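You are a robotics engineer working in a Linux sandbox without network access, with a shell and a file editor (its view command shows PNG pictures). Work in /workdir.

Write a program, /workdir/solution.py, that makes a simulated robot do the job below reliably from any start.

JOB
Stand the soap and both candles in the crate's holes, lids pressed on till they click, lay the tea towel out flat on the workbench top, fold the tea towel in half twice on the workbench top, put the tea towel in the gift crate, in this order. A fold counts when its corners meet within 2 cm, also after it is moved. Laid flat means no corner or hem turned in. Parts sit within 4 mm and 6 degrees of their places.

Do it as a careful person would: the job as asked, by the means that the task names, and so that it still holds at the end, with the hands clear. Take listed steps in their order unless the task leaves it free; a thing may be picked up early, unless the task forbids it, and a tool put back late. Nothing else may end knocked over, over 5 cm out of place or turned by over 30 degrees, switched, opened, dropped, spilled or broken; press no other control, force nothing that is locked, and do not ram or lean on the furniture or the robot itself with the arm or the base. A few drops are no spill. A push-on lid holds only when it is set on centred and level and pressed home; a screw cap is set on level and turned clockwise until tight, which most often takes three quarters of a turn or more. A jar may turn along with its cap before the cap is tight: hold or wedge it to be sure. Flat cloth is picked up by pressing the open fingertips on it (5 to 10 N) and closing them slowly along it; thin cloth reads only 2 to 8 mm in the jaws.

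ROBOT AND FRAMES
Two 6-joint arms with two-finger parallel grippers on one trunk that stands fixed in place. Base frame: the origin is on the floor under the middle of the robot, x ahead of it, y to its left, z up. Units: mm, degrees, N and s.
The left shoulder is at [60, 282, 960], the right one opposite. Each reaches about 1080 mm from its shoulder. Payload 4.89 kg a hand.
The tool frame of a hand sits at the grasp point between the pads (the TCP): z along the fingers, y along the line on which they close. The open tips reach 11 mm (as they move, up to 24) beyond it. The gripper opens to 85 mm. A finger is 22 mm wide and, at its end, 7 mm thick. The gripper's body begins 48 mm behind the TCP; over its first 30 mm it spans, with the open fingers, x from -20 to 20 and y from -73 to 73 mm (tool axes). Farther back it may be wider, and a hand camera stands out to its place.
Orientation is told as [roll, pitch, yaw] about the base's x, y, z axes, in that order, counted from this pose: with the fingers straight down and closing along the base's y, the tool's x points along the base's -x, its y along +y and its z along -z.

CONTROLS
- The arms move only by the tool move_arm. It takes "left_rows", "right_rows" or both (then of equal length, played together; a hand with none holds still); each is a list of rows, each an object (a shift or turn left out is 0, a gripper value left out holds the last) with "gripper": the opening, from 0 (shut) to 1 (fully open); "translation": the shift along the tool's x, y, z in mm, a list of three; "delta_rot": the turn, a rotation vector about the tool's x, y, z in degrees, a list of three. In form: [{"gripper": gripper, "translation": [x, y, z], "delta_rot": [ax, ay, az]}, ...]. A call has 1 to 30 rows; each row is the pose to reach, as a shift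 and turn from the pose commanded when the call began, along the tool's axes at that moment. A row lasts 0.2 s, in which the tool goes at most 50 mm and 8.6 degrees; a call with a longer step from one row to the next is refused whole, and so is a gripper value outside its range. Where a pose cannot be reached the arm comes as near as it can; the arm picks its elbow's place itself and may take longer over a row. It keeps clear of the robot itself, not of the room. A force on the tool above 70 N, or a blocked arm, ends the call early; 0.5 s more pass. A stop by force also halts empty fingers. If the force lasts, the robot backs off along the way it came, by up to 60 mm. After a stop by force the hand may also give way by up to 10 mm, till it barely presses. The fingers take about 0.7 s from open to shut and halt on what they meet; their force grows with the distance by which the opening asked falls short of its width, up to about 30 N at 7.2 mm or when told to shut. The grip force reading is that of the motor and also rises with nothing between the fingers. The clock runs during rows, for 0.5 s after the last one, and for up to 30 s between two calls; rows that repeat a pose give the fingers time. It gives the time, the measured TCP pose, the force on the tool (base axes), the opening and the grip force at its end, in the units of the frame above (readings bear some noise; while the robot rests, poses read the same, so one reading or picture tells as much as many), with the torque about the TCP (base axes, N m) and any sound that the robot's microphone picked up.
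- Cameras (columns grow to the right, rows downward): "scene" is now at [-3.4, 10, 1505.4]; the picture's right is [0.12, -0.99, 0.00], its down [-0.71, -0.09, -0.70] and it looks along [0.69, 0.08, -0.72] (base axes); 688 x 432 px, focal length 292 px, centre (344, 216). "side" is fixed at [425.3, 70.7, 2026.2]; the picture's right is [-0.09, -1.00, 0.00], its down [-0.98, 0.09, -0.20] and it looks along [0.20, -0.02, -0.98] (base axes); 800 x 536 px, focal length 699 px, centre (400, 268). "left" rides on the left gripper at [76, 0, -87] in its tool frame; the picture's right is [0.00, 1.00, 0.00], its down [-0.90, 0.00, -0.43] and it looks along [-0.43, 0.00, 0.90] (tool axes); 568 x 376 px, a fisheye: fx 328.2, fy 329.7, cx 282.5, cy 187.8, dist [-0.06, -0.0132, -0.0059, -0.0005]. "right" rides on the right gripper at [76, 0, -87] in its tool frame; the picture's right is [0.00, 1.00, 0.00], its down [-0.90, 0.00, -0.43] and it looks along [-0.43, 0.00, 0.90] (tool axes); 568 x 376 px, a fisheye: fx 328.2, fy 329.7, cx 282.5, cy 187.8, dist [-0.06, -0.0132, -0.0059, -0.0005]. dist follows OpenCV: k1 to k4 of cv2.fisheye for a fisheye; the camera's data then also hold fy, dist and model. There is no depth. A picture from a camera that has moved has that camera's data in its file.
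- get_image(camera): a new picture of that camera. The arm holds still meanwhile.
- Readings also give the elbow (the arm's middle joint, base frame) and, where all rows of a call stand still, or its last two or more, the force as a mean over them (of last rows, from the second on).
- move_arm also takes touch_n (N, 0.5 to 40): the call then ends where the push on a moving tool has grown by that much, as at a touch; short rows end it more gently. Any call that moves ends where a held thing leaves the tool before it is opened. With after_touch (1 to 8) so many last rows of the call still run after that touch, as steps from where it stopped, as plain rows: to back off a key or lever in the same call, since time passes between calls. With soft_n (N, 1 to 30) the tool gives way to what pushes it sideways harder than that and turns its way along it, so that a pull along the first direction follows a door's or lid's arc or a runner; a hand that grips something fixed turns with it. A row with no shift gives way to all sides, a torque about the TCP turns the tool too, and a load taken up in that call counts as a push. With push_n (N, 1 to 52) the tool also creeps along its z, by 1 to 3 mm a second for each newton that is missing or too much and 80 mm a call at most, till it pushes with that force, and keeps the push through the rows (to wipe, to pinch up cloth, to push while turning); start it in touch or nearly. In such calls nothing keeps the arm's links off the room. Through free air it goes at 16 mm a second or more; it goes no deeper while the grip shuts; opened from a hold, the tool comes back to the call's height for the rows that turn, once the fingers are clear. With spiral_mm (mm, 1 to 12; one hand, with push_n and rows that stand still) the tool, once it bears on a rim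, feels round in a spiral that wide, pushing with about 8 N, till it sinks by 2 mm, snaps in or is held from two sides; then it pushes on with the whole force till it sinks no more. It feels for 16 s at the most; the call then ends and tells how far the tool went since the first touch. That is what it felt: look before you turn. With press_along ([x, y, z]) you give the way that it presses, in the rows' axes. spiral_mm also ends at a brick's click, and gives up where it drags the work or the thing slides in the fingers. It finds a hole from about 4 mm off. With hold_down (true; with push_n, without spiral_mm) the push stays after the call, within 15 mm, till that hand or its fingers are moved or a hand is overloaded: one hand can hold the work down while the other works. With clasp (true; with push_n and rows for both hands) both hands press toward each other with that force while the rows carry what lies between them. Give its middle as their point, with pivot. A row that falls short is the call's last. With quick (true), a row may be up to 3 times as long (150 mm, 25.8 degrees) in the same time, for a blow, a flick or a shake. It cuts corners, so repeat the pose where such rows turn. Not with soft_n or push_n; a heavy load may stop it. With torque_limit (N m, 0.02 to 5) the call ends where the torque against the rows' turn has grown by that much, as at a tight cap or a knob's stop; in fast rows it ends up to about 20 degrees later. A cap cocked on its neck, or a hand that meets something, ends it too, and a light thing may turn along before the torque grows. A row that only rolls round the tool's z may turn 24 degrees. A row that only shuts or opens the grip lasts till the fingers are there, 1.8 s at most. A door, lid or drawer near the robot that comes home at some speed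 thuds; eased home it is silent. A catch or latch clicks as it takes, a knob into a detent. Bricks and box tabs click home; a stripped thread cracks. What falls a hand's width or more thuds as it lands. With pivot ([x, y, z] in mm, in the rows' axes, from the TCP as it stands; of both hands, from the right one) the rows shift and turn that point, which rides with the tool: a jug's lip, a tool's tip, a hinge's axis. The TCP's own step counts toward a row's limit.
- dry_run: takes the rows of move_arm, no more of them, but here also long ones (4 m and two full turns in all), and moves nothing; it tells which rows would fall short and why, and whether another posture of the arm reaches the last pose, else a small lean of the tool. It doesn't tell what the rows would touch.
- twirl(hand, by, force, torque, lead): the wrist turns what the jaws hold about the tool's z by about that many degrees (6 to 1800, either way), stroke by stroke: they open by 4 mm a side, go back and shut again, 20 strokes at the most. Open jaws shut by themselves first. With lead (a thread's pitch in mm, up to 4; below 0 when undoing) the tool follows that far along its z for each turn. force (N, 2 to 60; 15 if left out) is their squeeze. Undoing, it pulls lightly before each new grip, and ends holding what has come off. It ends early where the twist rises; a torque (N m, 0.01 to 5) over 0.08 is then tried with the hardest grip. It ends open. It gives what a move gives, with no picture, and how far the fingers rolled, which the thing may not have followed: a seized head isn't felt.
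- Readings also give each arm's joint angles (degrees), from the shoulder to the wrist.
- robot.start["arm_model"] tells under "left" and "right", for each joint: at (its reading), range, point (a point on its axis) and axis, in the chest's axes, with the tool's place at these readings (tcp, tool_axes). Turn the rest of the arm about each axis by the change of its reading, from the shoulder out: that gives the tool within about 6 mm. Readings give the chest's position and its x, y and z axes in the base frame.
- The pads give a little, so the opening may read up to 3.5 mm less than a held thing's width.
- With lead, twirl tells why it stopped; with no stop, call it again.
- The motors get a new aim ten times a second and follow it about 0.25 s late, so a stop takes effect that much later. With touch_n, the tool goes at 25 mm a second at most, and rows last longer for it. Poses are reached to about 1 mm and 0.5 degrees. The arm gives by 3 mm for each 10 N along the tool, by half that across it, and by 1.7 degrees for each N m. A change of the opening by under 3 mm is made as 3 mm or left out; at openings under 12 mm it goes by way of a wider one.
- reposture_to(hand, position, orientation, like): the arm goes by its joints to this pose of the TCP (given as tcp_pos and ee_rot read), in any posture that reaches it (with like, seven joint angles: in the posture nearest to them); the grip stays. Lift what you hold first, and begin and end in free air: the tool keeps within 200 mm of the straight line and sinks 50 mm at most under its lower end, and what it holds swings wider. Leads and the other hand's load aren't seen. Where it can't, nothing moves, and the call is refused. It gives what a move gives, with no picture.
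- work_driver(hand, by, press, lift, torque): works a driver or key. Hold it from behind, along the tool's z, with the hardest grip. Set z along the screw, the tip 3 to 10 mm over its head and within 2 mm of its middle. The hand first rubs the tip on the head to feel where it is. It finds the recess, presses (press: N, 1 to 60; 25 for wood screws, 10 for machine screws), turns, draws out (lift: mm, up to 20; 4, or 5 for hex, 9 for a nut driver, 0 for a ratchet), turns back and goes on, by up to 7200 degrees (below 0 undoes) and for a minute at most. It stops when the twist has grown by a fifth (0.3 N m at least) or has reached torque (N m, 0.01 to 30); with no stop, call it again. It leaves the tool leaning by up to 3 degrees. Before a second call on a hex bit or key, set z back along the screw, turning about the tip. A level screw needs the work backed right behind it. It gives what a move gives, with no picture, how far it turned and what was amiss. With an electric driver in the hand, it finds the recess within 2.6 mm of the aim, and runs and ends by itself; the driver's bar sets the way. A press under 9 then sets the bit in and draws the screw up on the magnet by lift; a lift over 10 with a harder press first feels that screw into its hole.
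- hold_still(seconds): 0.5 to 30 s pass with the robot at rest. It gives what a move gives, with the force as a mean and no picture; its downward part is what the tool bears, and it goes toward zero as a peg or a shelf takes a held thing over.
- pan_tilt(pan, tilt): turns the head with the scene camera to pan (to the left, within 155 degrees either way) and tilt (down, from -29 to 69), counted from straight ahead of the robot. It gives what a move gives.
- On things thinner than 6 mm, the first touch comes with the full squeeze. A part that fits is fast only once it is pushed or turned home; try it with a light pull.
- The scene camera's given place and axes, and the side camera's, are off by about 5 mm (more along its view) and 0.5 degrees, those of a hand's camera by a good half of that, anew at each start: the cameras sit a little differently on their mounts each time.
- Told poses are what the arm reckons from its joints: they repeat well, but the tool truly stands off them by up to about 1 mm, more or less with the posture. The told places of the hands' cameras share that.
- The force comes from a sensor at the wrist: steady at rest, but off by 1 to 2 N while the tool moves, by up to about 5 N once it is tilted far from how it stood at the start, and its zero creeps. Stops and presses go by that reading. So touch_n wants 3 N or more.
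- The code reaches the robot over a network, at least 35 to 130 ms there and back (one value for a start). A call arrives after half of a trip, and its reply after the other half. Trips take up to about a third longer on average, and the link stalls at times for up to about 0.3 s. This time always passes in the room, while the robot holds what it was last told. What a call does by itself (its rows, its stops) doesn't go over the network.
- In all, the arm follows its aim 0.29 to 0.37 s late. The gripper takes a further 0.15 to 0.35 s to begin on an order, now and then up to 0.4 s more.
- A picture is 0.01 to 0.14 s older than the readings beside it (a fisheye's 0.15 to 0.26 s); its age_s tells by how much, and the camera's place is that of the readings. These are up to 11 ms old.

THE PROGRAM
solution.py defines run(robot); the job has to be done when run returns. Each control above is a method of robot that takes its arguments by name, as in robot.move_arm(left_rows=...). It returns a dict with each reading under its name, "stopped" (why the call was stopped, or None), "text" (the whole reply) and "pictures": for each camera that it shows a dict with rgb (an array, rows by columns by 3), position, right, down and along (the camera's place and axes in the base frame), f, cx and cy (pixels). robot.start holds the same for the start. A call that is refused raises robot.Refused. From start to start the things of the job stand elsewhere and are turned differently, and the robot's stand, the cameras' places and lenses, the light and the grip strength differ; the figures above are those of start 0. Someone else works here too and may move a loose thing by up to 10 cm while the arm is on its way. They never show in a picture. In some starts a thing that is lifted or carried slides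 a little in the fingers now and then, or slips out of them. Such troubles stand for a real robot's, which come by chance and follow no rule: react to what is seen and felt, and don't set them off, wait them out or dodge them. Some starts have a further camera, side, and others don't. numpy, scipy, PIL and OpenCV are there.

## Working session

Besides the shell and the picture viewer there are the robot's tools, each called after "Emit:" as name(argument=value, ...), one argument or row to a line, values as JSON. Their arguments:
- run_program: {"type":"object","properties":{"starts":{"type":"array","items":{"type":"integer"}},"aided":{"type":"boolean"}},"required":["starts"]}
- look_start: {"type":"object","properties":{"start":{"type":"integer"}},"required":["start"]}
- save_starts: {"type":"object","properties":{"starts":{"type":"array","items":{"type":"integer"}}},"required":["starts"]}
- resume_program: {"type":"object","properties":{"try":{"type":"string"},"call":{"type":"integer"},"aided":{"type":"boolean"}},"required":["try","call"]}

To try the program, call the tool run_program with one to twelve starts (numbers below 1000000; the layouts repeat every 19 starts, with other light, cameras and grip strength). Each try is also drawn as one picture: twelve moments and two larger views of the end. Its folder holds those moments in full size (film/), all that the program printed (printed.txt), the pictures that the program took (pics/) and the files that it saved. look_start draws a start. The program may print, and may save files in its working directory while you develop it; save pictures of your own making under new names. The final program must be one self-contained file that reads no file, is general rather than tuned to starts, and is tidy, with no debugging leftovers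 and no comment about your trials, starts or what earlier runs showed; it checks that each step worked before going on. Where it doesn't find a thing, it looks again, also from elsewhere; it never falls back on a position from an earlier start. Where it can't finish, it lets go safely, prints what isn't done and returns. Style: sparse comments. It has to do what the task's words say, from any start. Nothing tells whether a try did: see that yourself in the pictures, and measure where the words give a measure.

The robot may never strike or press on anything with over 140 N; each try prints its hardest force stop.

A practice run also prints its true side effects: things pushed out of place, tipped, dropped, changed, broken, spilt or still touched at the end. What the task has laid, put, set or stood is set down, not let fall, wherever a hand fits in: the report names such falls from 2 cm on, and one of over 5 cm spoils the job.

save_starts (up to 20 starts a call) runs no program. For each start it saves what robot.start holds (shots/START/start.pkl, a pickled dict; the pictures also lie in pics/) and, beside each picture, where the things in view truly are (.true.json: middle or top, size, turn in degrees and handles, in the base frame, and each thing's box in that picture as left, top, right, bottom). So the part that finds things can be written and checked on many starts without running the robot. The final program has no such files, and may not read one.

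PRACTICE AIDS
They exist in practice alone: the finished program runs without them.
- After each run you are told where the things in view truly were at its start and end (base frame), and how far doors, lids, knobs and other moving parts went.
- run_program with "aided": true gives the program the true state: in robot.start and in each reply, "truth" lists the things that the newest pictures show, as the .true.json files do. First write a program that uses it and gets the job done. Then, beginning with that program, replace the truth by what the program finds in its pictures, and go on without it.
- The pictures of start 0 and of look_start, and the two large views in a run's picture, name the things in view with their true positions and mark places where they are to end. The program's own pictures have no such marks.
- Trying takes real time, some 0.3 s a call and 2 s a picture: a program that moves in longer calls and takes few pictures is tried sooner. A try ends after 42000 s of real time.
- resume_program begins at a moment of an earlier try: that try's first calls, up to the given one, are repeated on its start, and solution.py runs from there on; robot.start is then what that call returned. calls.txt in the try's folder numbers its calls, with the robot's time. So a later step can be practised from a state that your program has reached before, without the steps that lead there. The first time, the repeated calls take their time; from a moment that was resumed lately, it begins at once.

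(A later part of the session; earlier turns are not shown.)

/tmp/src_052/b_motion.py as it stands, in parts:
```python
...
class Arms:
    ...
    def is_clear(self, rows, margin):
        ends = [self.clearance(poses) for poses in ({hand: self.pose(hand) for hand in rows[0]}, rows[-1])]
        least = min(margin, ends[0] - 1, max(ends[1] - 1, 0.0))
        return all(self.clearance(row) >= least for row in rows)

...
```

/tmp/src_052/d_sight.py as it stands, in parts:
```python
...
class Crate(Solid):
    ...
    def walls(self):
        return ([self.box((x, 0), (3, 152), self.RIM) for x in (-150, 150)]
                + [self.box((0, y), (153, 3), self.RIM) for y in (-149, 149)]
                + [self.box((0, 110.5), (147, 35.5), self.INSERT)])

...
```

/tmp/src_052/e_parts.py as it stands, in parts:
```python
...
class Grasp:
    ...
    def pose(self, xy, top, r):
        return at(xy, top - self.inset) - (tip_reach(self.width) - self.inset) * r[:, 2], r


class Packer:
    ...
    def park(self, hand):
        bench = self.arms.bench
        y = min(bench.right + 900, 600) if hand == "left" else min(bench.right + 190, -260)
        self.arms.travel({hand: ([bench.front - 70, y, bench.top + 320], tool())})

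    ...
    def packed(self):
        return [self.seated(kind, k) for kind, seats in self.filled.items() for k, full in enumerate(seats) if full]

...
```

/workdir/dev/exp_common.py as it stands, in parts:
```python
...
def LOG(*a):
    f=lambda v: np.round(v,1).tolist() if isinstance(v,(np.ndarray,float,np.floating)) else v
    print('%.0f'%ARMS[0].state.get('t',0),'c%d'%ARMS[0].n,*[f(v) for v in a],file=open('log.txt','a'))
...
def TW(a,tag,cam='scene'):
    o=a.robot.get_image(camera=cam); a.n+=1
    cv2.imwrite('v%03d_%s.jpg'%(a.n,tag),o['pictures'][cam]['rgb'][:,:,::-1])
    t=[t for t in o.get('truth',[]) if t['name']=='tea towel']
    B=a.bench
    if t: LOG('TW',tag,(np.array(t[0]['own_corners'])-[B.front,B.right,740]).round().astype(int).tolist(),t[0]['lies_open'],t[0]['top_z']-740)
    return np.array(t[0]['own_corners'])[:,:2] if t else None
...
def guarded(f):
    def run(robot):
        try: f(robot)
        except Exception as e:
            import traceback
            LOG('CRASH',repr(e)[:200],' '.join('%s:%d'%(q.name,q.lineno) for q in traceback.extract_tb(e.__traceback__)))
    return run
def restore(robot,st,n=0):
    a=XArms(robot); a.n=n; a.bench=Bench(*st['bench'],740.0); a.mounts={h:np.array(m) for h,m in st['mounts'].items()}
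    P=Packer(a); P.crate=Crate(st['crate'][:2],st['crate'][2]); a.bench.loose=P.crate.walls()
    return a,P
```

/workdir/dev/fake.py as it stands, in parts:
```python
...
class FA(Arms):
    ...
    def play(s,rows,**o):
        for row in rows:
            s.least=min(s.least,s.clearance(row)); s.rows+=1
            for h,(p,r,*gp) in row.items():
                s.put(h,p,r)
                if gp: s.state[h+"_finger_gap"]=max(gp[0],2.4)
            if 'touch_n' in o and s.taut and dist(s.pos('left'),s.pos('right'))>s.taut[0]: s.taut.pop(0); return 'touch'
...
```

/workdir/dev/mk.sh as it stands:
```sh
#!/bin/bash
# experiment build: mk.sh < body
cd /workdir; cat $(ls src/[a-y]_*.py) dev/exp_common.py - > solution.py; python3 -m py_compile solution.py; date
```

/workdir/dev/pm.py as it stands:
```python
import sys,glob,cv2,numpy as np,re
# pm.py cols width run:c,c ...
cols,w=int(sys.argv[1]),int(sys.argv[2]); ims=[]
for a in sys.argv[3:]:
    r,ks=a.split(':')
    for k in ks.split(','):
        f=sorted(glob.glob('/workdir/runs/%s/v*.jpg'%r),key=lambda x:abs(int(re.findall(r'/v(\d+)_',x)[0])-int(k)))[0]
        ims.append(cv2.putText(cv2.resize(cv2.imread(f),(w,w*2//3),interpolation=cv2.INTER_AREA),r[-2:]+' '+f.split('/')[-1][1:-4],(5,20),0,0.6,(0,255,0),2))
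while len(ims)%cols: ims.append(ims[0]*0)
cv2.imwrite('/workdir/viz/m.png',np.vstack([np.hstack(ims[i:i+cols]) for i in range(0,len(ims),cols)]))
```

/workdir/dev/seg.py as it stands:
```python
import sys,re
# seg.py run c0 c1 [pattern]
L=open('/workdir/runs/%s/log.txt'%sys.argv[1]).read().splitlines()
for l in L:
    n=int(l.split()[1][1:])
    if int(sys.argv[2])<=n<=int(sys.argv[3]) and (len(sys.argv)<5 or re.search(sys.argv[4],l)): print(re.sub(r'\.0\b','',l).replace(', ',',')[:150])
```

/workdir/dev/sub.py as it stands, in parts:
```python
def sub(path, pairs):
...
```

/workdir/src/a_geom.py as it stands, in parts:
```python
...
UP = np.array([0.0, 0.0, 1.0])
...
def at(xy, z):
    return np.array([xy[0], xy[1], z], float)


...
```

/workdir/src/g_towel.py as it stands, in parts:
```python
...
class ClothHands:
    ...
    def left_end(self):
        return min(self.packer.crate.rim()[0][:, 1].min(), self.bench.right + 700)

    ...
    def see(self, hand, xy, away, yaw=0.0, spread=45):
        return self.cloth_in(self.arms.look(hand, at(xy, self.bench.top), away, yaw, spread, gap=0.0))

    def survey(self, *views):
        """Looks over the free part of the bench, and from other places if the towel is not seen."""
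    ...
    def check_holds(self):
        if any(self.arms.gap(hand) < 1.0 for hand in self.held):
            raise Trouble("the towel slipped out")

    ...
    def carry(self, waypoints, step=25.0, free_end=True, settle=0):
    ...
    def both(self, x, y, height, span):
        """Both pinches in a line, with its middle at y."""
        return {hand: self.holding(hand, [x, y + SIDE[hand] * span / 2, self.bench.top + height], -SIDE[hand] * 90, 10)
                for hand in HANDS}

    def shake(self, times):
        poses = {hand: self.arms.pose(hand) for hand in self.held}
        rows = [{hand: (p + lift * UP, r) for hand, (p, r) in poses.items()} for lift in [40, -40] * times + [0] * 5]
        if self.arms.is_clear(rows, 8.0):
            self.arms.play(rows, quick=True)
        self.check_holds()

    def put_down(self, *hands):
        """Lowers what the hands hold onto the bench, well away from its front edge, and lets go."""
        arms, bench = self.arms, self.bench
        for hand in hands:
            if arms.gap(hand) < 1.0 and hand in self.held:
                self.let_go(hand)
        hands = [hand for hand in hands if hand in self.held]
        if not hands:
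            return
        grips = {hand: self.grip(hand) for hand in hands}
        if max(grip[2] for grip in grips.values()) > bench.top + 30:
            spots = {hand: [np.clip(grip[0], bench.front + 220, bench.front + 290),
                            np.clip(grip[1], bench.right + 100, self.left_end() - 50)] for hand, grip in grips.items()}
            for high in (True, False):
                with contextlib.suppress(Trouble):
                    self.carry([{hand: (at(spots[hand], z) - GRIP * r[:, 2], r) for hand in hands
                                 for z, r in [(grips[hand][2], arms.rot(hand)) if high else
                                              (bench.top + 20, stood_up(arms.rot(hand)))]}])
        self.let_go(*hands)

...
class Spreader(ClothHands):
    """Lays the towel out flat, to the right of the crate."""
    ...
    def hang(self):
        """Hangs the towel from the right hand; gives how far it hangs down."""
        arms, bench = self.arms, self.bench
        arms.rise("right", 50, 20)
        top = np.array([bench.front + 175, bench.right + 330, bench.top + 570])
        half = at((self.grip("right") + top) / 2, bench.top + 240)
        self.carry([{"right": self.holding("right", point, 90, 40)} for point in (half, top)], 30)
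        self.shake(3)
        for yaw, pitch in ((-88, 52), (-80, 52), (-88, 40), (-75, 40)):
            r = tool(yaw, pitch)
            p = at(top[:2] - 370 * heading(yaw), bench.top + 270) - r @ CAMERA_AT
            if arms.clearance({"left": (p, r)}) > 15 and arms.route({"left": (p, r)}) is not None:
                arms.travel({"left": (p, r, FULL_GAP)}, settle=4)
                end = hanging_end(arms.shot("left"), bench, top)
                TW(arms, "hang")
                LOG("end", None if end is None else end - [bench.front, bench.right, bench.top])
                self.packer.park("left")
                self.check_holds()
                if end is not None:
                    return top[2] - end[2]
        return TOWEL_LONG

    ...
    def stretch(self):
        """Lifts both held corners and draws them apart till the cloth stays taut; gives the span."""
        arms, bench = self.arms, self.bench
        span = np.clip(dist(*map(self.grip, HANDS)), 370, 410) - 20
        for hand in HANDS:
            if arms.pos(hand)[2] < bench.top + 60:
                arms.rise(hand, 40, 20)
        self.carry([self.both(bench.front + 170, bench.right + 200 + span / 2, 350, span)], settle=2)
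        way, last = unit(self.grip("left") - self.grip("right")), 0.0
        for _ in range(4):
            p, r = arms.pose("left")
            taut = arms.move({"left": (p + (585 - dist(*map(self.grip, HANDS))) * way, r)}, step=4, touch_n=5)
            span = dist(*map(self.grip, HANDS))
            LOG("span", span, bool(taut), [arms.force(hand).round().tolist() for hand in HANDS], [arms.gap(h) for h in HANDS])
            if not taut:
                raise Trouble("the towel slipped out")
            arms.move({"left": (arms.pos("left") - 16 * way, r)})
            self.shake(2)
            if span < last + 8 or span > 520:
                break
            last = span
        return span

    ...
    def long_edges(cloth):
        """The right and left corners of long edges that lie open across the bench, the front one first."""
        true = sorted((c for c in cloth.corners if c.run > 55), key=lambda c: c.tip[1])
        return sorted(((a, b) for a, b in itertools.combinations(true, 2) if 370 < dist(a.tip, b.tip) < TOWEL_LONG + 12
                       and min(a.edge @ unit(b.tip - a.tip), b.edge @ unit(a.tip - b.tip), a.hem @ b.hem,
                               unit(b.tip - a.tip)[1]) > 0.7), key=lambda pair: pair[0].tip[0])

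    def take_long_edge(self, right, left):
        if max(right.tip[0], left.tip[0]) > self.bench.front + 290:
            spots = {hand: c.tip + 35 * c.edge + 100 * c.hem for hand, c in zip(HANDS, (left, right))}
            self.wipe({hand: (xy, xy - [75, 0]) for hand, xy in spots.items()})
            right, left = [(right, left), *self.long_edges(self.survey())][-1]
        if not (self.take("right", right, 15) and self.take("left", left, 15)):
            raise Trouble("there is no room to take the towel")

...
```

View /workdir/viz/m.png

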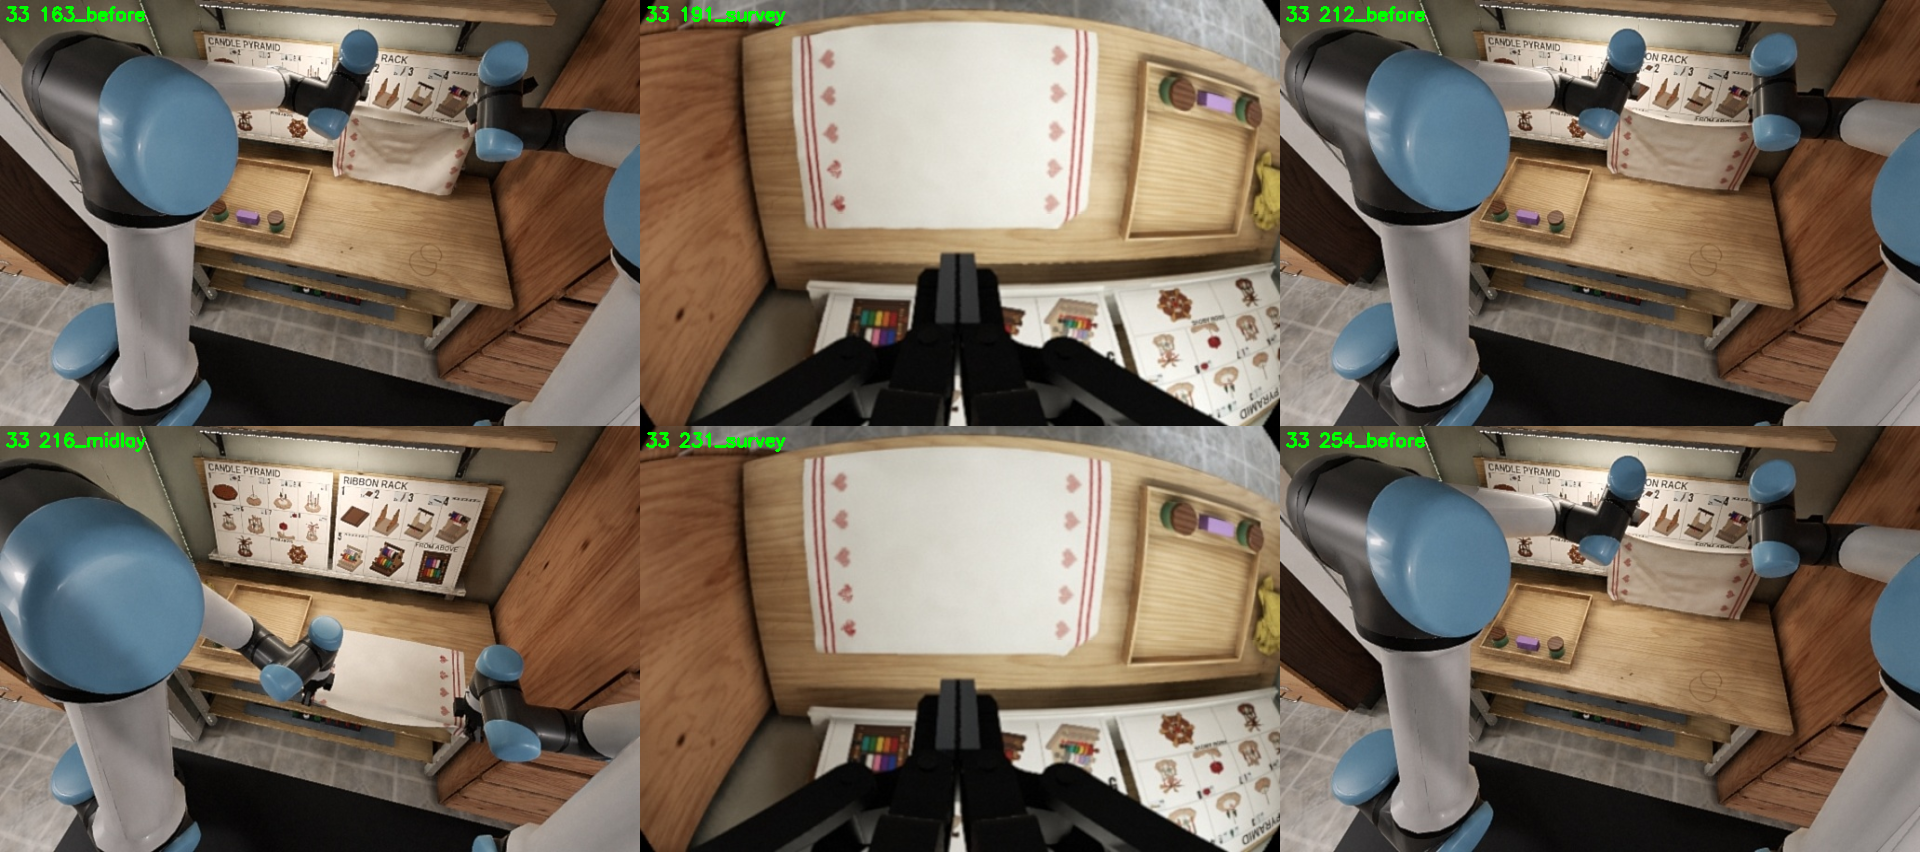

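```bash
cd /workdir; grep STATE runs/055_start33/log.txt | cut -c1-400; python3 dev/seg.py 055_start33 100 165 | cut -c1-140; sed -n 186,194p runs/055_start33/calls.txt | cut -c1-200
```

```text
199 c100 STATE {'bench': (418.5, -426.5), 'crate': [617.0, 367.5, 90.2], 'mounts': {'left': [0.2, 3.54, -1.74, 0.14, 0.14, 0.08], 'right': [-0.46, 1.19, 2.84, 0.05, 0.24, 0.04]}, 'home': [644.6, 264.3, 86.0]}
199 c100 slide [1.5,-1] -0.2
199 c100 STATE {'bench': (418.5,-426.5),'crate': [617,367.5,90.2],'mounts': {'left': [0.2,3.54,-1.74,0.14,0.14,0.08],'right': [-0.46,1.19,2.
204 c104 TW survey [[260,96,1],[350,204,1],[234,190,23],[130,44,1]] 0.2 69
204 c104 frame [150.2,1.2] [280.9,150.3,236.4,147.6] skew 12 stray 51.7 blunt 54.1
208 c106 take right [130.5,46] True True [0.8,0.8]
216 c109 pinched right 55 45 40 2.4
228 c114 TW hang [[126,340,286],[108,320,50],[230,378,152],[144,302,556]] 0.1 570
228 c114 end [115,330,70]
242 c118 TW trail [[134,206,111],[136,342,7],[226,168,3],[136,114,388]] 0.1 393
247 c120 lowest [131.8,343] False 0
266 c125 TW trail [[154,198,110],[148,360,2],[214,148,1],[136,134,386]] 0.2 392
270 c127 lowest [149,362.9] True 62.4
274 c129 take left [149,362.9] True True [0.7,-0.7]
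281 c132 pinched left 42 0 0 2.9
296 c136 span 546.1 True [[0,-5,-1],[1,5,-0]] [2.4,1.6]
307 c142 TW laid [[132,240,18],[312,616,46],[152,438,4],[282,98,18]] 0.4 72
318 c148 apex left [148.1,101.3]
321 c150 take left [182.5,415.3] True True [-0.9,-1.8]
338 c153 pinched left 42 0 0 2.9
348 c156 span 414.7 True [[-0,-3,-1],[1,3,0]] [2.4,1.6]
353 c159 span 415.1 True [[0,-4,-1],[0,3,0]] [2.4,1.6]
362 c163 TW before [[378,116,30],[336,552,25],[344,560,277],[326,166,256]] 0.1 304
186 411.4 s move_arm
187 412.7 s move_arm
188 416.1 s move_arm
189 419.6 s move_arm
190 419.6 s get_image
191 419.9 s get_image
192 423.6 s move_arm
193 423.7 s get_image
194 425.3 s move_arm
```

```bash
cd /workdir; cat src/e_parts.py
```

```text
# ---------------------------------------------------------------- the soap, the candles and their lids

def finger_spheres(p, r, gap):
    return np.array([[*(p + r @ [x, side * (gap / 2 + radius), tip_reach(gap) - back]), radius]
                     for side in (-1, 1) for x in (-7, 0, 7) for back, radius in ((4, 4), (14, 6), (30, 9))])


class Grasp:
    """A way to hold a part, from where it stands to its seat."""

    def __init__(self, part, start, end, width):
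        self.start, self.end, self.width = start, end, width
        self.inset = 5.0 if part.kind == "lid" else 9.0
        self.opening = min(FULL_GAP, width + 20)

    def pose(self, xy, top, r):
        return at(xy, top - self.inset) - (tip_reach(self.width) - self.inset) * r[:, 2], r


class Packer:
    """Finds the crate, and stands the parts in it."""

    HAND = "left"

    def __init__(self, arms):
        self.arms = arms
        self.crate, self.parts, self.shots, self.turning_spot = None, [], [], None
        self.filled = {"soap": [False], "candle": [False, False], "lid": [False, False]}
        self.clicked = [False, False]

    def park(self, hand):
        bench = self.arms.bench
        y = min(bench.right + 900, 600) if hand == "left" else min(bench.right + 190, -260)
        self.arms.travel({hand: ([bench.front - 70, y, bench.top + 320], tool())})

    def find_room(self):
        arms = self.arms
        for pan, tilt in ((None, None), (8, 48), (-10, 55), (25, 55), (8, 38)):
            if pan is not None:
                arms.call("pan_tilt", pan=pan, tilt=tilt)
            shot = arms.shot("scene")
            arms.bench = find_bench(shot)
            self.crate = arms.bench and find_crate(shot, arms.bench)
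            if self.crate:
                break
        else:
            raise Trouble("the workbench and the crate were not found")
        self.calibrate()
        bench = arms.bench
        for ahead, aside in ((90, 130), (60, 190), (130, 100)):
            shot = arms.look("right", [bench.front + ahead, bench.right + aside, bench.top], 330)
            exact = shot and find_bench(shot, bench)
            if exact:
                arms.bench = exact
                break
        self.turning_spot = np.array([bench.front + 180, self.crate.xy[1]])
        self.park("right")

    def calibrate(self):
        arms = self.arms
        for turn in (0, 25, -25):
            self.park("left")
            shots = [arms.look("right", at(self.crate.xy, Crate.INSERT), 340, 60 + turn / 2)]
            self.park("right")
            for yaw in (-100, 100, 0):
                shots.append(arms.look("left", at(self.crate.xy, Crate.INSERT), 320, yaw + turn, 15))
            shots = [shot for shot in shots if shot]
            self.crate = find_crate(shots[-1], arms.bench) or self.crate
            found = calibrate(shots, self.crate)
            if found:
                arms.mounts, self.crate = found
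                return
        raise Trouble("the cameras could not be made to agree on the crate")

    def see_crate(self, shot):
        crate = copy.copy(self.crate)
        if crate.snap(shot) < 150:
            crate = find_crate(shot, self.arms.bench, self.crate.yaw + np.arange(-40, 41, 2))
            if crate is None or crate.snap(shot) < 110:
                return False
        self.crate = crate
        return True

    def seated(self, kind, k):
        """The part as it stands in its place."""
        seat = self.crate.slot() if kind == "soap" else self.crate.holes()[k]
        return Part(kind, seat.xy, seat.yaw, Part.SEATS[kind])

    def packed(self):
        return [self.seated(kind, k) for kind, seats in self.filled.items() for k, full in enumerate(seats) if full]

    def check_seats(self, shot):
        """Notes which seats are filled; gives those that the picture tells of."""
        told = set()
        for kind, k in (("soap", 0), ("lid", 0), ("lid", 1), ("candle", 0), ("candle", 1)):
            covered = kind == "candle" and self.filled[kind][k] and (self.seated("lid", k).showing(shot) or 0) > 0.3
            share = 1.0 if covered or kind == "candle" and self.filled["lid"][k] else self.seated(kind, k).showing(shot)
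            if share is not None:
                self.filled[kind][k] = share > (0.4 if self.filled[kind][k] else 0.93)
                told.add((kind, k))
        self.clicked = [clicked and on for clicked, on in zip(self.clicked, self.filled["lid"])]
        return told

    def without_packed(self, shot, *kinds):
        for part in self.packed():
            if part.kind in kinds:
                shot.hide(part.hull(Crate.INSERT))
        return shot

    def survey(self):
        """Looks at the crate, from several sides if need be, till every part is accounted for."""
        arms, self.parts, self.shots, told = self.arms, [], [], set()
        for yaw, away in ((0, 320), (-80, 330), (80, 330), (0, 420), (-130, 400), (130, 400)):
            shot = arms.look(self.HAND, at(self.crate.xy, Crate.INSERT), away, yaw)
            if shot is None or not self.see_crate(shot):
                continue
            told |= self.check_seats(shot)
            self.shots.append(self.without_packed(shot, *self.filled))
            self.parts += [new for new in find_parts(shot, arms.bench, self.crate)
                           if all(old.kind != new.kind or dist(old.xy, new.xy) > 15 for old in self.parts)]
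            arms.bench.loose = self.crate.walls() + self.packed() + self.parts
            missing = [seats.count(False) - sum(part.kind == kind for part in self.parts)
                       for kind, seats in self.filled.items()]
            LOG("survey", missing, len(told))
            if not any(missing) and (self.parts or len(told) == 5):
                return
            if min(missing) < 0:
                self.parts = []

    def next_move(self, doubtful):
        for kind, seats in self.filled.items():
            moves = [(part, k) for part in self.parts if part.kind == kind for k, full in enumerate(seats)
                     if not full and (kind != "lid" or self.filled["candle"][k])]
            if moves and kind not in doubtful:
                return min(moves, key=lambda move: dist(move[0].xy, self.seated(kind, move[1]).xy))
        return None

    def undone(self):
        return ([f"a {kind} is not in its place" for kind, seats in self.filled.items() if not all(seats)]
                or ["a lid has not clicked"] * (not all(self.clicked)))

    def pack(self):
        """Puts in the parts that stand ready; then it sees to those that gave trouble or lie about."""
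        pressed, doubtful = [0, 0], set()
        for _ in range(26):
            self.survey()
            move = self.next_move(doubtful)
            slack = [k for k in (0, 1) if self.filled["lid"][k] and not self.clicked[k] and pressed[k] < 5]
            missing = [kind for kind, seats in self.filled.items() if not all(seats)]
            try:
                if move:
                    doubtful.add(move[0].kind)
                    self.transfer(*move)
                    doubtful.remove(move[0].kind)
                elif slack:
                    k = slack[0]
                    pressed[k] += 1
                    if pressed[k] % 2:
                        self.press_lid(k)
                    else:
                        self.filled["lid"][k] = False
                        self.arms.bench.loose = self.crate.walls() + self.packed()
                        self.stand_up("lid", [at(self.crate.holes()[k].xy, self.seated("lid", k).top)])
                elif missing:
                    doubtful.discard(missing[0])
                    self.stand_up(missing[0], self.spots_of(missing[0]))
                else:
                    return
            except Trouble:
                self.let_go()

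    def spots_of(self, kind):
        """Where the last pictures show the colour of a kind of part, in and about the crate."""
        spots = []
        for shot in self.shots:
            for pixels in patches(shot, kind):
                spot = shot.on_level(pixels.mean(0), Crate.INSERT)
                if self.crate.beside(spot) < 120 and spot[0] < self.arms.bench.ledge and all(dist(spot, s) > 40 for s in spots):
                    spots.append(spot)
        return sorted(spots, key=self.crate.beside)[:3]

    def find_fallen(self, kind, spots):
        """Of the parts at these spots the one that leans most."""
        found = []
        for spot in spots:
            shots = [self.arms.look(self.HAND, spot, 260, side=side) for side in ((0, -0.6, 1), (-0.7, 0, 1), (0, 0.6, 1))]
            with contextlib.suppress(Trouble):
                found.append(Fallen(kind, spot, [self.without_packed(shot, kind) for shot in shots if shot], self.crate))
                LOG("fallen", kind, found[-1].middle, 10 * found[-1].axes[:, 2], found[-1].miss)
        if not found:
            raise Trouble(f"the {kind} was not found")
        return min(found, key=lambda fallen: fallen.axes[2, 2])

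    def righting(self, fallen, soap):
        """A slanted grip across a fallen part, and the same hand with the part stood up on the compartment's floor."""
        def fit(p, r, gap):
            balls = finger_spheres(p, r, gap)
            fingers = min((solid.gap(balls[:, :3]) - balls[:, 3]).min() for solid in (*solids, *floors))
            return fingers > 0.5 and min(arms.clearance({self.HAND: (p - back * r[:, 2], r)}) for back in (0, 60)) > 3

        arms, up, room = self.arms, fallen.axes[:, 2], self.crate.compartment()
        solids = arms.bench.loose
        floors = [self.crate.box((0, 0), (153, 152), Crate.FLOOR), self.crate.box((0, 0), (999, 999), BENCH_TOP)]
        lean = math.degrees(math.acos(np.clip(up[2], -1, 1)))
        hinge = unit(np.cross(up, UP))
        lines = fallen.axes.T[:2] if soap else [turned(up, turn) @ hinge for turn in range(0, 180, 30)]
        grips = []
        for line, way, slant, deep in itertools.product(lines, (1, -1), range(-60, 61, 10), (10, 6, 2)):
            width, z = np.ptp(fallen.shape @ fallen.axes.T @ line), turned(line, slant) @ unit(line * line[2] - UP)
            r = np.column_stack([np.cross(way * line, z), way * line, z])
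            p = fallen.middle + (deep - tip_reach(width)) * z
            if abs(line[2]) < 0.6 and fit(p, r, min(FULL_GAP, width + 16)):
                grips.append((p, r, width, 10 - deep))
        spots = [room.place(local) for local in itertools.product((0, -70, 70), (0, -40, 40))]
        spots = [xy for xy in spots if min(solid.beside(xy) for solid in solids) > 55]
        for by in (min(lean, 120), min(lean, 90), lean / 2, 0):
            tip = turned(hinge, by)
            height = Crate.FLOOR - (fallen.shape @ (tip @ fallen.axes)[2]).min()
            for p, r, width, _ in sorted(grips, key=lambda grip: max(grip[1][2, 2], (tip @ grip[1])[2, 2]) + grip[3] / 50)[:24]:
                for yaw, xy in itertools.product(sorted(range(-150, 181, 30), key=abs), spots):
                    turn = turned(UP, yaw) @ tip
                    end = at(xy, height) + turn @ (p - fallen.middle), turn @ r
                    if fit(*end, min(FULL_GAP, width + 12)) and self.swing_over((p, r), end):
                        return (p, r), end, width
        raise Trouble("there is no room to stand a part up")

    def swing_over(self, start, end):
        """Waypoints from one low pose to another, if they are clear."""
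        way = [{self.HAND: (at(p, z), r)} for (p, r), z in ((start, Crate.RIM + 85), (end, Crate.RIM + 85), (end, end[0][2] + 12))]
        return way if min(map(self.arms.clearance, self.arms.plan(way, start={self.HAND: start}))) > 3 else None

    def stand_up(self, kind, spots):
        arms, hand = self.arms, self.HAND
        fallen = self.find_fallen(kind, spots)
        same = [part for part in self.parts if part.kind == kind and dist(part.xy, fallen.middle[:2]) < 30]
        if same and fallen.axes[2, 2] > 0.98:
            return
        arms.bench.loose = [solid for solid in arms.bench.loose if solid not in same]
        (p, r), end, width = self.righting(fallen, kind == "soap")
        LOG("right", width, 10 * r[:, 2], 10 * end[1][:, 2], end[0])
        arms.travel({hand: (p - 60 * r[:, 2], r, min(FULL_GAP, width + 16))}, settle=3)
        if arms.move({hand: (p, r)}, step=5, touch_n=6) and dist(arms.pos(hand), p) > 4:
            raise Trouble(f"something is in the way of the {kind}")
        arms.fingers({hand: [max(0.0, width - 12)] * 3})
        if abs(arms.gap(hand) - width) > 9 or arms.move(*self.swing_over((p, r), end), step=18, swing=6, settle=3):
            raise Trouble(f"the {kind} was missed")
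        arms.lower(hand, 16, 6, 2.5)
        LOG("down", arms.gap(hand), arms.pos(hand) - end[0], arms.force(hand))
        arms.fingers({hand: [arms.gap(hand) + 14] * 2})
        arms.move({hand: (arms.pos(hand) - 60 * end[1][:, 2], end[1])}, step=15)

    def let_go(self):
        arms, hand = self.arms, self.HAND
        if 15 < arms.gap(hand) < 75 and arms.state[hand + "_grip_force"] > 12:
            arms.lower(hand, arms.pos(hand)[2] - BENCH_TOP - 24, 5)
            arms.fingers({hand: [arms.gap(hand) + 14] * 2})
        arms.rise(hand, max(10.0, BENCH_TOP + 125 - arms.pos(hand)[2]))

    def room_for(self, p, r, gap, without):
        """Clearance of the arm, and of the fingers, with the hand low over the crate."""
        arm = min(self.arms.clearance({self.HAND: (p + lift * UP, r)}) for lift in (0, 25, 55))
        balls = finger_spheres(p, r, gap)
        return arm, min((solid.gap(balls[:, :3]) - balls[:, 3]).min()
                        for solid in self.arms.bench.loose if solid not in without)

    def choose_grasp(self, part, seat):
        if part.kind == "soap":
            turns = [wrap(seat.yaw - part.yaw, 180) + half for half in (0, 180)]
            options = [(part.yaw + quarter, turn, 70.0 if quarter % 180 else 25.0)
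                       for quarter in (0, 90, 180, 270) for turn in turns]
        else:
            options = [(yaw, turn, 2 * part.radius) for yaw in range(-165, 181, 15)
                       for turn in (0, -30, 30, -60, 60, -90, 90)]
        without = [solid for solid in self.arms.bench.loose if min(dist(solid.xy, p.xy) for p in (part, seat)) < 5
                   and isinstance(solid, Part)]
        best = (np.inf, None)
        for pitch in (0, 10, 20, 30):
            for yaw, turn, width in options:
                cost = pitch + 0.05 * abs(wrap(yaw)) + 0.1 * abs(turn) + 12 * (width == 70)
                if cost >= best[0]:
                    continue
                grasp = Grasp(part, tool(yaw, pitch), tool(yaw + turn, pitch), width)
                arm, fingers = np.min([
                    self.room_for(*grasp.pose(part.xy, part.top, grasp.start), grasp.opening, without),
                    self.room_for(*grasp.pose(seat.xy, seat.top, grasp.end), width + 12, without)], axis=0)
                cost += 3 * max(0, 12 - arm) + 4 * max(0, 6 - fingers)
                if arm > 3 and fingers > 1.5 and cost < best[0]:
                    best = (cost, grasp)
        if best[1] is None:
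            raise Trouble(f"there is no room to take the {part.kind}")
        return best[1]

    def pick(self, part, grasp):
        arms, hand = self.arms, self.HAND
        p, r = grasp.pose(part.xy, part.top, grasp.start)
        arms.travel({hand: (p + 55 * UP, r, grasp.opening)}, settle=3)
        seen = copy.copy(part)
        if seen.snap(arms.shot(hand), (5, 3, 2)) < 0.3 or dist(seen.xy, part.xy) > 5:
            raise Trouble(f"the {part.kind} is not where it was")
        part.xy = (part.xy + seen.xy) / 2
        p, r = grasp.pose(part.xy, part.top, grasp.start)
        if arms.move({hand: (p + 30 * UP, r)}, {hand: (p, r)}, step=5, touch_n=6):
            raise Trouble(f"something is in the way of the {part.kind}")
        arms.fingers({hand: [max(0.0, grasp.width - 12)] * 3})
        if abs(arms.gap(hand) - grasp.width) > 4:
            arms.fingers({hand: [grasp.opening] * 2})
            raise Trouble(f"the {part.kind} was missed")

    def carry(self, part, grasp, goal, r, stop):
        """Takes the held part low over everything on its way, to stop that far above where it is to stand."""
        arms, hand = self.arms, self.HAND
        p0, r0 = arms.pose(hand)
        p1 = grasp.pose(goal.xy, goal.top, r)[0]
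        way = np.linspace(p0[:2], p1[:2], 30)
        reach = part.radius + np.linalg.norm(part.half) + 12
        clear = max([Crate.INSERT] + [solid.top for solid in arms.bench.loose if solid is not part
                                      and solid.beside(way).min() < reach]) + 12
        z = max(p1[2] + max(stop, clear - (goal.top - goal.height)), p0[2])
        arms.move({hand: (at(p0, z), r0)}, {hand: (at(p1, z), r)}, {hand: (p1 + stop * UP, r)},
                  step=18, swing=6, settle=3)
        if abs(arms.gap(hand) - grasp.width) > 4:
            raise Trouble(f"the {part.kind} slipped out")

    def transfer(self, part, k):
        arms, hand, lid = self.arms, self.HAND, part.kind == "lid"
        depth = 7.0 if lid else Crate.INSERT - Crate.FLOOR
        grasp = self.choose_grasp(part, self.seated(part.kind, k))
        self.pick(part, grasp)
        home, yaw, clicks = self.crate.local(part.xy), self.crate.yaw, arms.clicks
        for _ in range(2):
            r = turned(UP, self.crate.yaw - yaw) @ grasp.end
            self.carry(part, grasp, self.seated(part.kind, k), r, depth + 10)
            aim = self.aim(part, grasp, k, depth + 10)
            if aim is not None:
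                break
            arms.rise(hand, 90)
            arms.call("hold_still", seconds=0.5)
            self.see_crate(arms.shot(hand))
        if aim is None or not self.insert(*grasp.pose(aim, self.seated(part.kind, k).top, r), depth):
            back = copy.copy(part)
            back.xy = self.crate.place(home) if self.crate.beside(self.crate.place(home)) < 0 else part.xy
            self.carry(part, grasp, back, turned(UP, self.crate.yaw - yaw) @ grasp.start, 16)
            raise Trouble(f"the {part.kind} did not go in")
        arms.fingers({hand: [grasp.width + 12] * 2})
        arms.rise(hand, 40)
        self.filled[part.kind][k] = True
        arms.bench.loose = self.crate.walls() + self.packed() + [p for p in self.parts if p is not part]
        if lid:
            self.clicked[k] = arms.clicks > clicks
            self.press_lid(k)

    def aim(self, part, grasp, k, above):
        """The seat's middle after a look from right above it, or None if the crate is not where it was."""
        shot, seat = self.arms.shot(self.HAND), self.seated(part.kind, k)
        held = Part(part.kind, seat.xy, seat.yaw, Part.SEATS[part.kind] + above)
        for solid in (held, *self.packed(), *[p for p in self.parts if p is not part]):
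            shot.hide(solid.hull())
        crate = copy.copy(self.crate)
        agreeing = crate.snap(shot, (3, 2))
        seen = crate.place(self.crate.local(seat.xy))
        LOG("aim", part.kind, agreeing, seen - seat.xy, crate.yaw - self.crate.yaw)
        if agreeing < 22:
            return None
        return (seat.xy + seen) / 2 if agreeing > 45 else seat.xy

    def insert(self, p, r, depth):
        arms, hand = self.arms, self.HAND

        def short():
            return arms.pos(hand)[2] - p[2]

        arms.move({hand: (p + (depth + 5) * UP, r)}, {hand: (p - 4 * UP, r)}, step=2.5, touch_n=5)
        LOG("touch", short())
        if short() > 1.5:
            arms.press(hand, 9)
            LOG("press", short())
        if 3 < short() < depth - 6:
            arms.press(hand, 14, 8, soft_n=3)
            LOG("soft", short())
        if max(3, depth - 6) < short() < depth + 9:
            arms.press(hand, 11, 3, spiral_mm=3.5)
            LOG("spiral", short())
        return short() < max(5, depth - 8)

    def press_lid(self, k):
        arms, hand = self.arms, self.HAND
        now = bearing(arms.rot(hand)[:2, 1]) - 90
        for pitch, yaw in ((pitch, yaw) for pitch in (0, 10, 20, 30) for yaw in (now, 0, -30, 30, -60, 60)):
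            r = tool(yaw, pitch)
            p = tips_on(at(self.crate.holes()[k].xy, self.seated("lid", k).top), r, 0.0)
            if min(arms.clearance({hand: (p + lift * UP, r)}) for lift in (-3, 25)) > 6:
                break
        else:
            raise Trouble("there is no room to press a lid")
        arms.travel({hand: (p + 22 * UP, r, 0.0)}, settle=3)
        clicks = arms.clicks
        if not arms.lower(hand, 27, 5):
            raise Trouble("no lid was felt on the candle")
        LOG("lid top", arms.pos(hand)[2] - p[2])
        for force in (26, 40, 52):
            arms.press(hand, force, 9)
            LOG("lid", force, arms.pos(hand)[2] - p[2], arms.state.get("heard"))
            if self.clicked[k] or arms.clicks > clicks:
                self.clicked[k] = True
                break
        arms.rise(hand, 40)

    def look_at_crate(self):
        for yaw, away in ((0, 330), (-60, 400), (60, 400)):
            shot = self.arms.look(self.HAND, at(self.crate.xy, Crate.INSERT), away, yaw)
            if shot is not None and self.see_crate(shot):
                self.arms.bench.loose = self.crate.walls() + self.packed()
                return shot
        raise Trouble("the crate was not seen")

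    def left_limit(self):
        """How far to the left of the crate the bench is bare."""
        bench, start = self.arms.bench, self.crate.rim()[0][:, 1].max() + 10
        shot = self.arms.look(self.HAND, [bench.front + 180, min(start + 60, bench.left - 230), bench.top], 360, 0, gap=0)
        if shot is None or start > bench.left - 60:
            return start
        view = TopView(shot, (bench.front + 15, start), (bench.front + 350, bench.left - 20), bench.top + 10, 2.0)
        r, g, b = np.moveaxis(view.logs(3.0), -1, 0)
        red, yellow = (v - np.median(v[:, :15][view.seen[:, :15]]) for v in (r - g, g - b))
        taken = opened(view.seen & (abs(red - 0.75 * yellow) > 0.13), 3)
        return view.y[taken].min() if taken.any() else bench.left - 60

    def make_room(self, width):
        """Slides the crate aside till that much of the bench is free to the right of it, and sets it square."""
        bench, crate = self.arms.bench, self.crate
        yaw = -90.0 if abs(wrap(crate.yaw + 90)) < 105 else 90.0
        if abs(wrap(crate.yaw - yaw)) < 10 and crate.rim()[0][:, 1].min() > bench.right + width - 15:
            return
        limit = self.left_limit() - 18
        y = min(limit - 153, max(crate.xy[1], bench.right + width + 153))
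        self.turning_spot = np.array([bench.front + 180, min(y, limit - 218)])
        LOG("room", limit - bench.right, y - crate.xy[1], wrap(yaw - crate.yaw))
        self.slide_crate(Crate((min(crate.xy[0], bench.front + 200), y), yaw), 14)

    def slide_crate(self, goal, within):
        arms, hand = self.arms, self.HAND
        for _ in range(4):
            self.look_at_crate()
            crate, turn = self.crate, wrap(goal.yaw - self.crate.yaw)
            LOG("slide", goal.xy - crate.xy, turn)
            if dist(crate.xy, goal.xy) + 2.5 * abs(turn) < within:
                return
            pivot = self.turning_spot if abs(turn) > 20 else min(crate.xy, goal.xy, key=lambda xy: xy[1])
            turns = np.linspace(0, turn, 2 + int(abs(turn) / 12))
            stages = [crate, *(Crate(pivot, crate.yaw + by) for by in turns), Crate(goal.xy, crate.yaw + turn)]
            arms.bench.loose = []
            holds = []
            for spot, along in (((150, -20), 90), ((-150, -20), 90), ((0, -149), 0), ((90, -149), 0), ((-90, -149), 0),
                                ((150, -100), 90), ((-150, -100), 90)):
                for flip in (0, 180):
                    path = [{hand: (at(c.place(spot), BENCH_TOP + 38), tool(c.yaw + along + flip))} for c in stages]
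                    room = min(map(arms.clearance, path[:1] + arms.plan(path[1:], start=path[0])))
                    lever = abs(normal(unit(goal.xy - crate.xy)) @ (crate.place(spot) - crate.xy))
                    if room > 10 and abs(arms.swing_and_spin(hand, *path[0][hand], *path[-1][hand])[1]) < 130:
                        holds.append((lever + 0.2 * abs(wrap(crate.yaw + along + flip)), len(holds), path))
            if not holds:
                raise Trouble("the crate cannot be taken hold of")
            path = min(holds)[2]
            p, r = path[0][hand]
            arms.travel({hand: (p + 60 * UP, r, 30.0)})
            if not arms.move({hand: (p + 24 * UP, r)}, path[0], step=5, touch_n=6):
                arms.fingers({hand: [0.0] * 3})
                if 2.5 < arms.gap(hand) < 10:
                    arms.move(*path[1:], step=8, swing=2.5, settle=2)
                    yaw = crate.yaw + wrap(bearing(arms.rot(hand)[:, 1]) - bearing(r[:, 1]))
                    self.crate = Crate(Crate(arms.pos(hand)[:2], yaw).place(-crate.local(p)), yaw)
                    LOG("slid", arms.force(hand), arms.gap(hand))
                arms.fingers({hand: [26.0] * 2})
            arms.rise(hand, 70)
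        self.look_at_crate()
```

```bash
cd /workdir; cat > /tmp/body1.py <<'EOF'
ST={'bench': (418.5, -426.5), 'crate': [617.0, 367.5, 90.2], 'mounts': {'left': [0.2, 3.54, -1.74, 0.14, 0.14, 0.08], 'right': [-0.46, 1.19, 2.84, 0.05, 0.24, 0.04]}}
def wag(S,v,times):
    a=S.arms
    poses={h:a.pose(h) for h in S.held}
    rows=[{h:(p+k*np.array(v,float),r) for h,(p,r) in poses.items()} for k in [1,-1]*times+[0]*6]
    a.play(rows,quick=True)
    TW(a,'wag')
def main(robot):
    a,P=restore(robot,ST,191)
    for k in P.filled: P.filled[k]=[True]*len(P.filled[k])
    a.bench.loose=P.crate.walls()+P.packed()
    S=Spreader(a,P); B=a.bench
    cl=S.survey()
    S.see('left',(B.front+310,B.right+545),150); TW(a,'close','left')
    P.park('left')
    S.take_long_edge(*S.long_edges(cl)[0])
    span=S.stretch(); TW(a,'stretched')
    y=S.left_end()-300
    S.carry([S.both(B.front+120,y,440,span-9)],18,settle=4); TW(a,'high')
    wag(S,(0,0,70),3)
    wag(S,(60,0,0),3)
    wag(S,(0,50,0),3)
    S.carry([S.both(B.front+120,y,440,span-9)],18,settle=4); TW(a,'high')
run=guarded(main)
EOF
bash dev/mk.sh < /tmp/body1.py
```

```text
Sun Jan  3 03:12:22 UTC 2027
```

Emit:
resume_program(
  try="055_start33",
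  call=191,
  aided=true,
)

```text
start 33: the program ran to its end; ended at 488 s after 38 calls; force stops 0; side effects: gift towel is still touched; picture: runs/056_start33/film.png
truly, at the start (base frame, mm): green potted candle middle [626.0, 171.0, 770.0], turned 86.0 degrees; green potted candle middle [638.0, 354.0, 770.0], turned 86.0 degrees; purple soap bar middle [659.0, 261.0, 770.0], turned 94.0 degrees; wooden candle lid middle [724.0, 186.0, 756.0], turned 86.0 degrees; wooden candle lid middle [734.0, 326.0, 756.0], turned 86.0 degrees; tea towel middle [684.0, -299.0, 765.0], its own corners [[678.0, -331.0, 741.0], [769.0, -223.0, 741.0], [653.0, -237.0, 763.0], [548.0, -383.0, 741.0]], 18% lying open; workbench top top [648.0, 160.0, 740.0], turned -90.0 degrees; gift crate top [679.0, 259.0, 746.0], turned 86.0 degrees; candle pyramid leaflet middle [851.0, 380.0, 991.0], turned -90.0 degrees; ribbon rack leaflet middle [851.0, -60.0, 991.0], turned -90.0 degrees; gift crate middle [644.0, 262.0, 756.0], turned 86.0 degrees; yellow baby t-shirt middle [678.0, 650.0, 763.0], its own corners (two of the hem, then the upper outer ends) [[734.0, 601.0, 775.0], [582.0, 600.0, 742.0], [664.0, 746.0, 741.0], [753.0, 618.0, 767.0]], the middle of its top edge [745.0, 605.0, 742.0], 25% lying open
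truly, at the end (base frame, mm): green potted candle middle [507.0, 270.0, 770.0], turned 90.0 degrees; green potted candle middle [507.0, 464.0, 770.0], turned 105.0 degrees; purple soap bar middle [506.0, 366.0, 770.0], turned 90.0 degrees; wooden candle lid middle [507.0, 270.0, 797.0], turned 90.0 degrees; wooden candle lid middle [507.0, 464.0, 797.0], turned 86.0 degrees; tea towel middle [540.0, -80.0, 1049.0], its own corners [[543.0, -317.0, 895.0], [516.0, 147.0, 906.0], [534.0, 156.0, 1165.0], [535.0, -317.0, 1155.0]], 10% lying open; workbench top top [648.0, 160.0, 740.0], turned -90.0 degrees; gift crate top [652.0, 366.0, 746.0], turned 90.0 degrees; ribbon rack leaflet middle [851.0, -60.0, 991.0], turned -90.0 degrees; candle pyramid leaflet middle [851.0, 380.0, 991.0], turned -90.0 degrees
```

```bash
cd /workdir; python3 dev/seg.py 056_start33 185 335; ls runs/056_start33/v*; python3 dev/pm.py 3 640 056_start33:200,218,222,224,226,228
```

```text
422 c195 TW survey [[338,90,1],[298,534,1],[12,562,3],[14,92,1]] 1 10
427 c198 TW close [[338,90,1],[298,534,1],[12,562,3],[14,92,1]] 1 10
434 c201 take right [16.3,92.4] True False [0.7,2]
441 c204 pinched right 42 0 30 2.9
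445 c206 take left [12.6,566.7] True True [0.7,-2.1]
453 c209 pinched left 42 0 0 2.4
464 c213 span 461.1 True [[-0,-3,-0],[0,3,0]] [2.4,2.4]
469 c216 span 460.5 True [[0,-3,-1],[0,3,-1]] [2.4,2.4]
472 c219 TW stretched [[164,192,69],[144,642,91],[162,664,335],[168,204,324]] 0.1 364
476 c221 TW high [[124,108,155],[94,560,182],[114,584,425],[114,110,415]] 0.1 454
479 c223 TW wag [[130,110,155],[96,562,180],[114,584,426],[114,110,416]] 0.1 454
482 c225 TW wag [[116,110,156],[82,572,168],[114,582,425],[116,110,415]] 0.1 454
486 c227 TW wag [[128,110,155],[98,574,167],[114,584,425],[116,110,415]] 0.1 454
488 c229 TW high [[124,110,155],[98,574,166],[116,582,425],[116,110,415]] 0.1 454
runs/056_start33/v195_survey.jpg
runs/056_start33/v198_close.jpg
runs/056_start33/v219_stretched.jpg
runs/056_start33/v221_high.jpg
runs/056_start33/v223_wag.jpg
runs/056_start33/v225_wag.jpg
runs/056_start33/v227_wag.jpg
runs/056_start33/v229_high.jpg
```

View /workdir/viz/m.png

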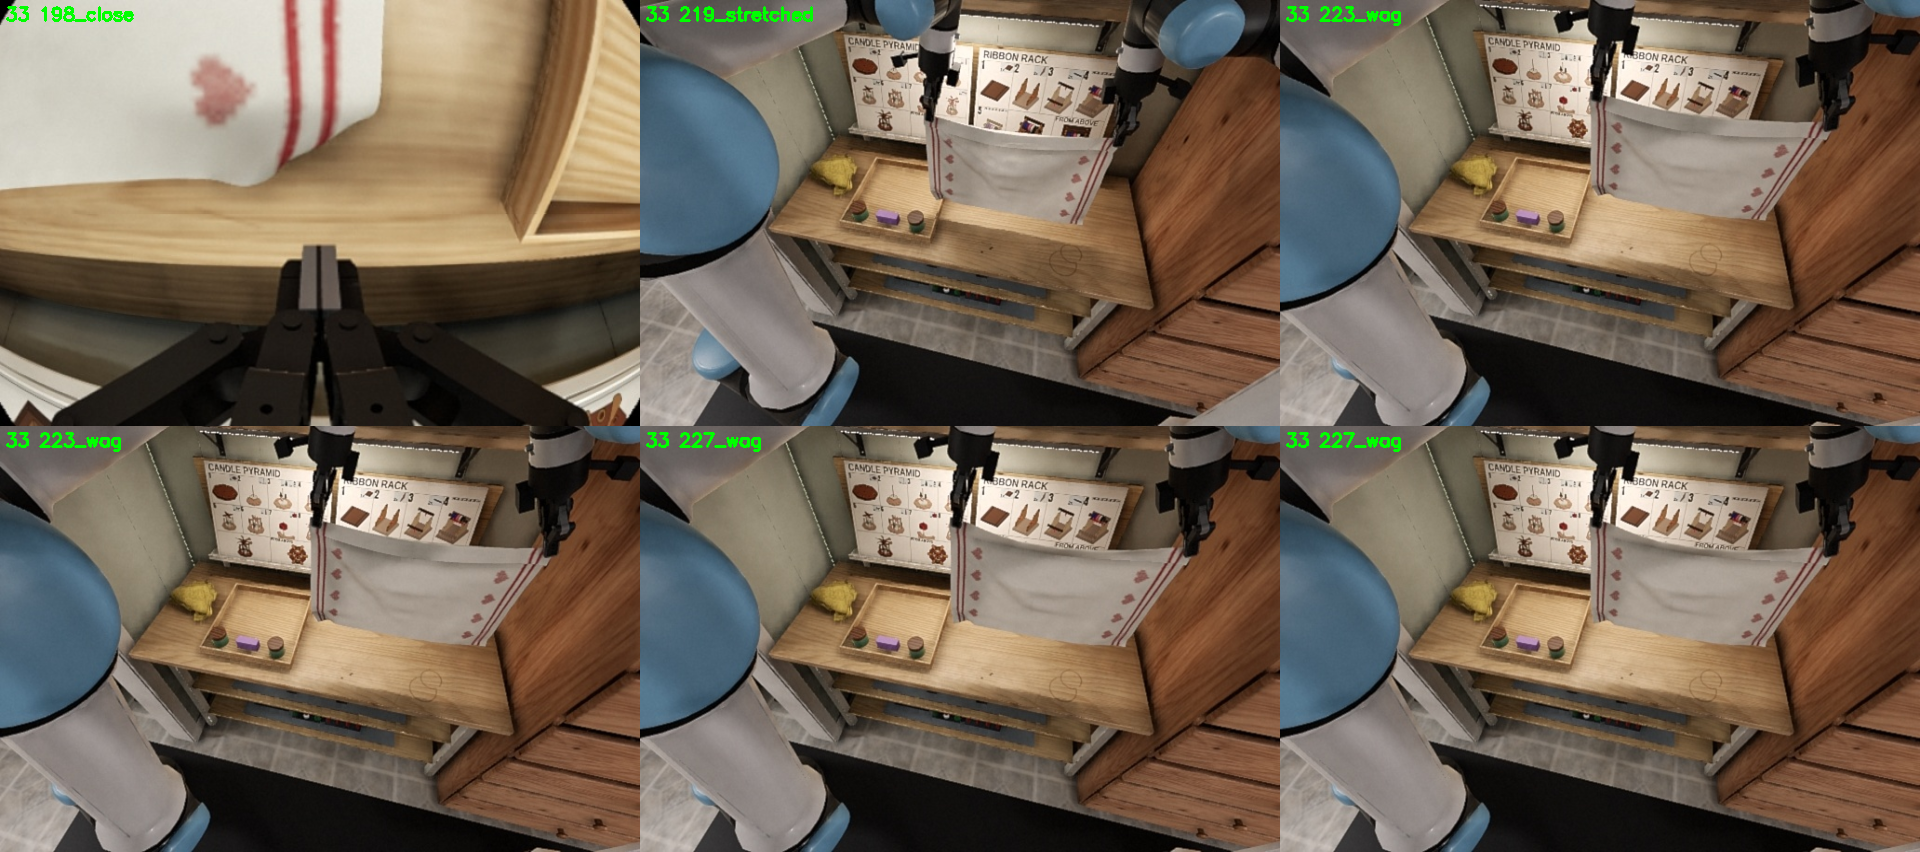

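```bash
cd /workdir/dev; cat > /tmp/e1.py <<'EOF'
from sub import sub
sub('../src/g_towel.py',[
(('    def shake(self, times):','    def put_down('),
'''    def shake(self, aside):
        """Shakes the hanging towel up and down, and then to one side and back."""
        poses = {hand: self.arms.pose(hand) for hand in self.held}
        rows = [{hand: (p + shift, r) for hand, (p, r) in poses.items()}
                for shift in [40 * UP, -40 * UP] * 2 + [at(aside, 0), 0] * 3 + [0] * 5]
        if self.arms.is_clear(rows, 8.0):
            self.arms.play(rows, quick=True)
        else: LOG("no shake")
        self.check_holds()

'''),
('        self.shake(3)\n','        self.shake((0, 110))\n'),
('            self.shake(2)\n','            self.shake((-115, 0))\n'),
])
EOF
cat sub.py; PYTHONPATH=. python3 /tmp/e1.py; grep -n "def shake" -A14 ../src/g_towel.py
```

```text
def sub(path, pairs):
    s=open(path).read()
    for a,b in pairs:
        if isinstance(a,tuple):
            i=s.index(a[0]); j=s.index(a[1],i) if a[1] else len(s); s=s[:i]+b+s[j:]
        else:
            assert s.count(a)==1,(path,a,s.count(a)); s=s.replace(a,b)
    open(path,'w').write(s)
174:    def shake(self, aside):
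175-        """Shakes the hanging towel up and down, and then to one side and back."""
176-        poses = {hand: self.arms.pose(hand) for hand in self.held}
177-        rows = [{hand: (p + shift, r) for hand, (p, r) in poses.items()}
178-                for shift in [40 * UP, -40 * UP] * 2 + [at(aside, 0), 0] * 3 + [0] * 5]
179-        if self.arms.is_clear(rows, 8.0):
180-            self.arms.play(rows, quick=True)
181-        else: LOG("no shake")
182-        self.check_holds()
183-
184-    def put_down(self, *hands):
185-        """Lowers what the hands hold onto the bench, well away from its front edge, and lets go."""
186-        arms, bench = self.arms, self.bench
187-        for hand in hands:
188-            if arms.gap(hand) < 1.0 and hand in self.held:
```

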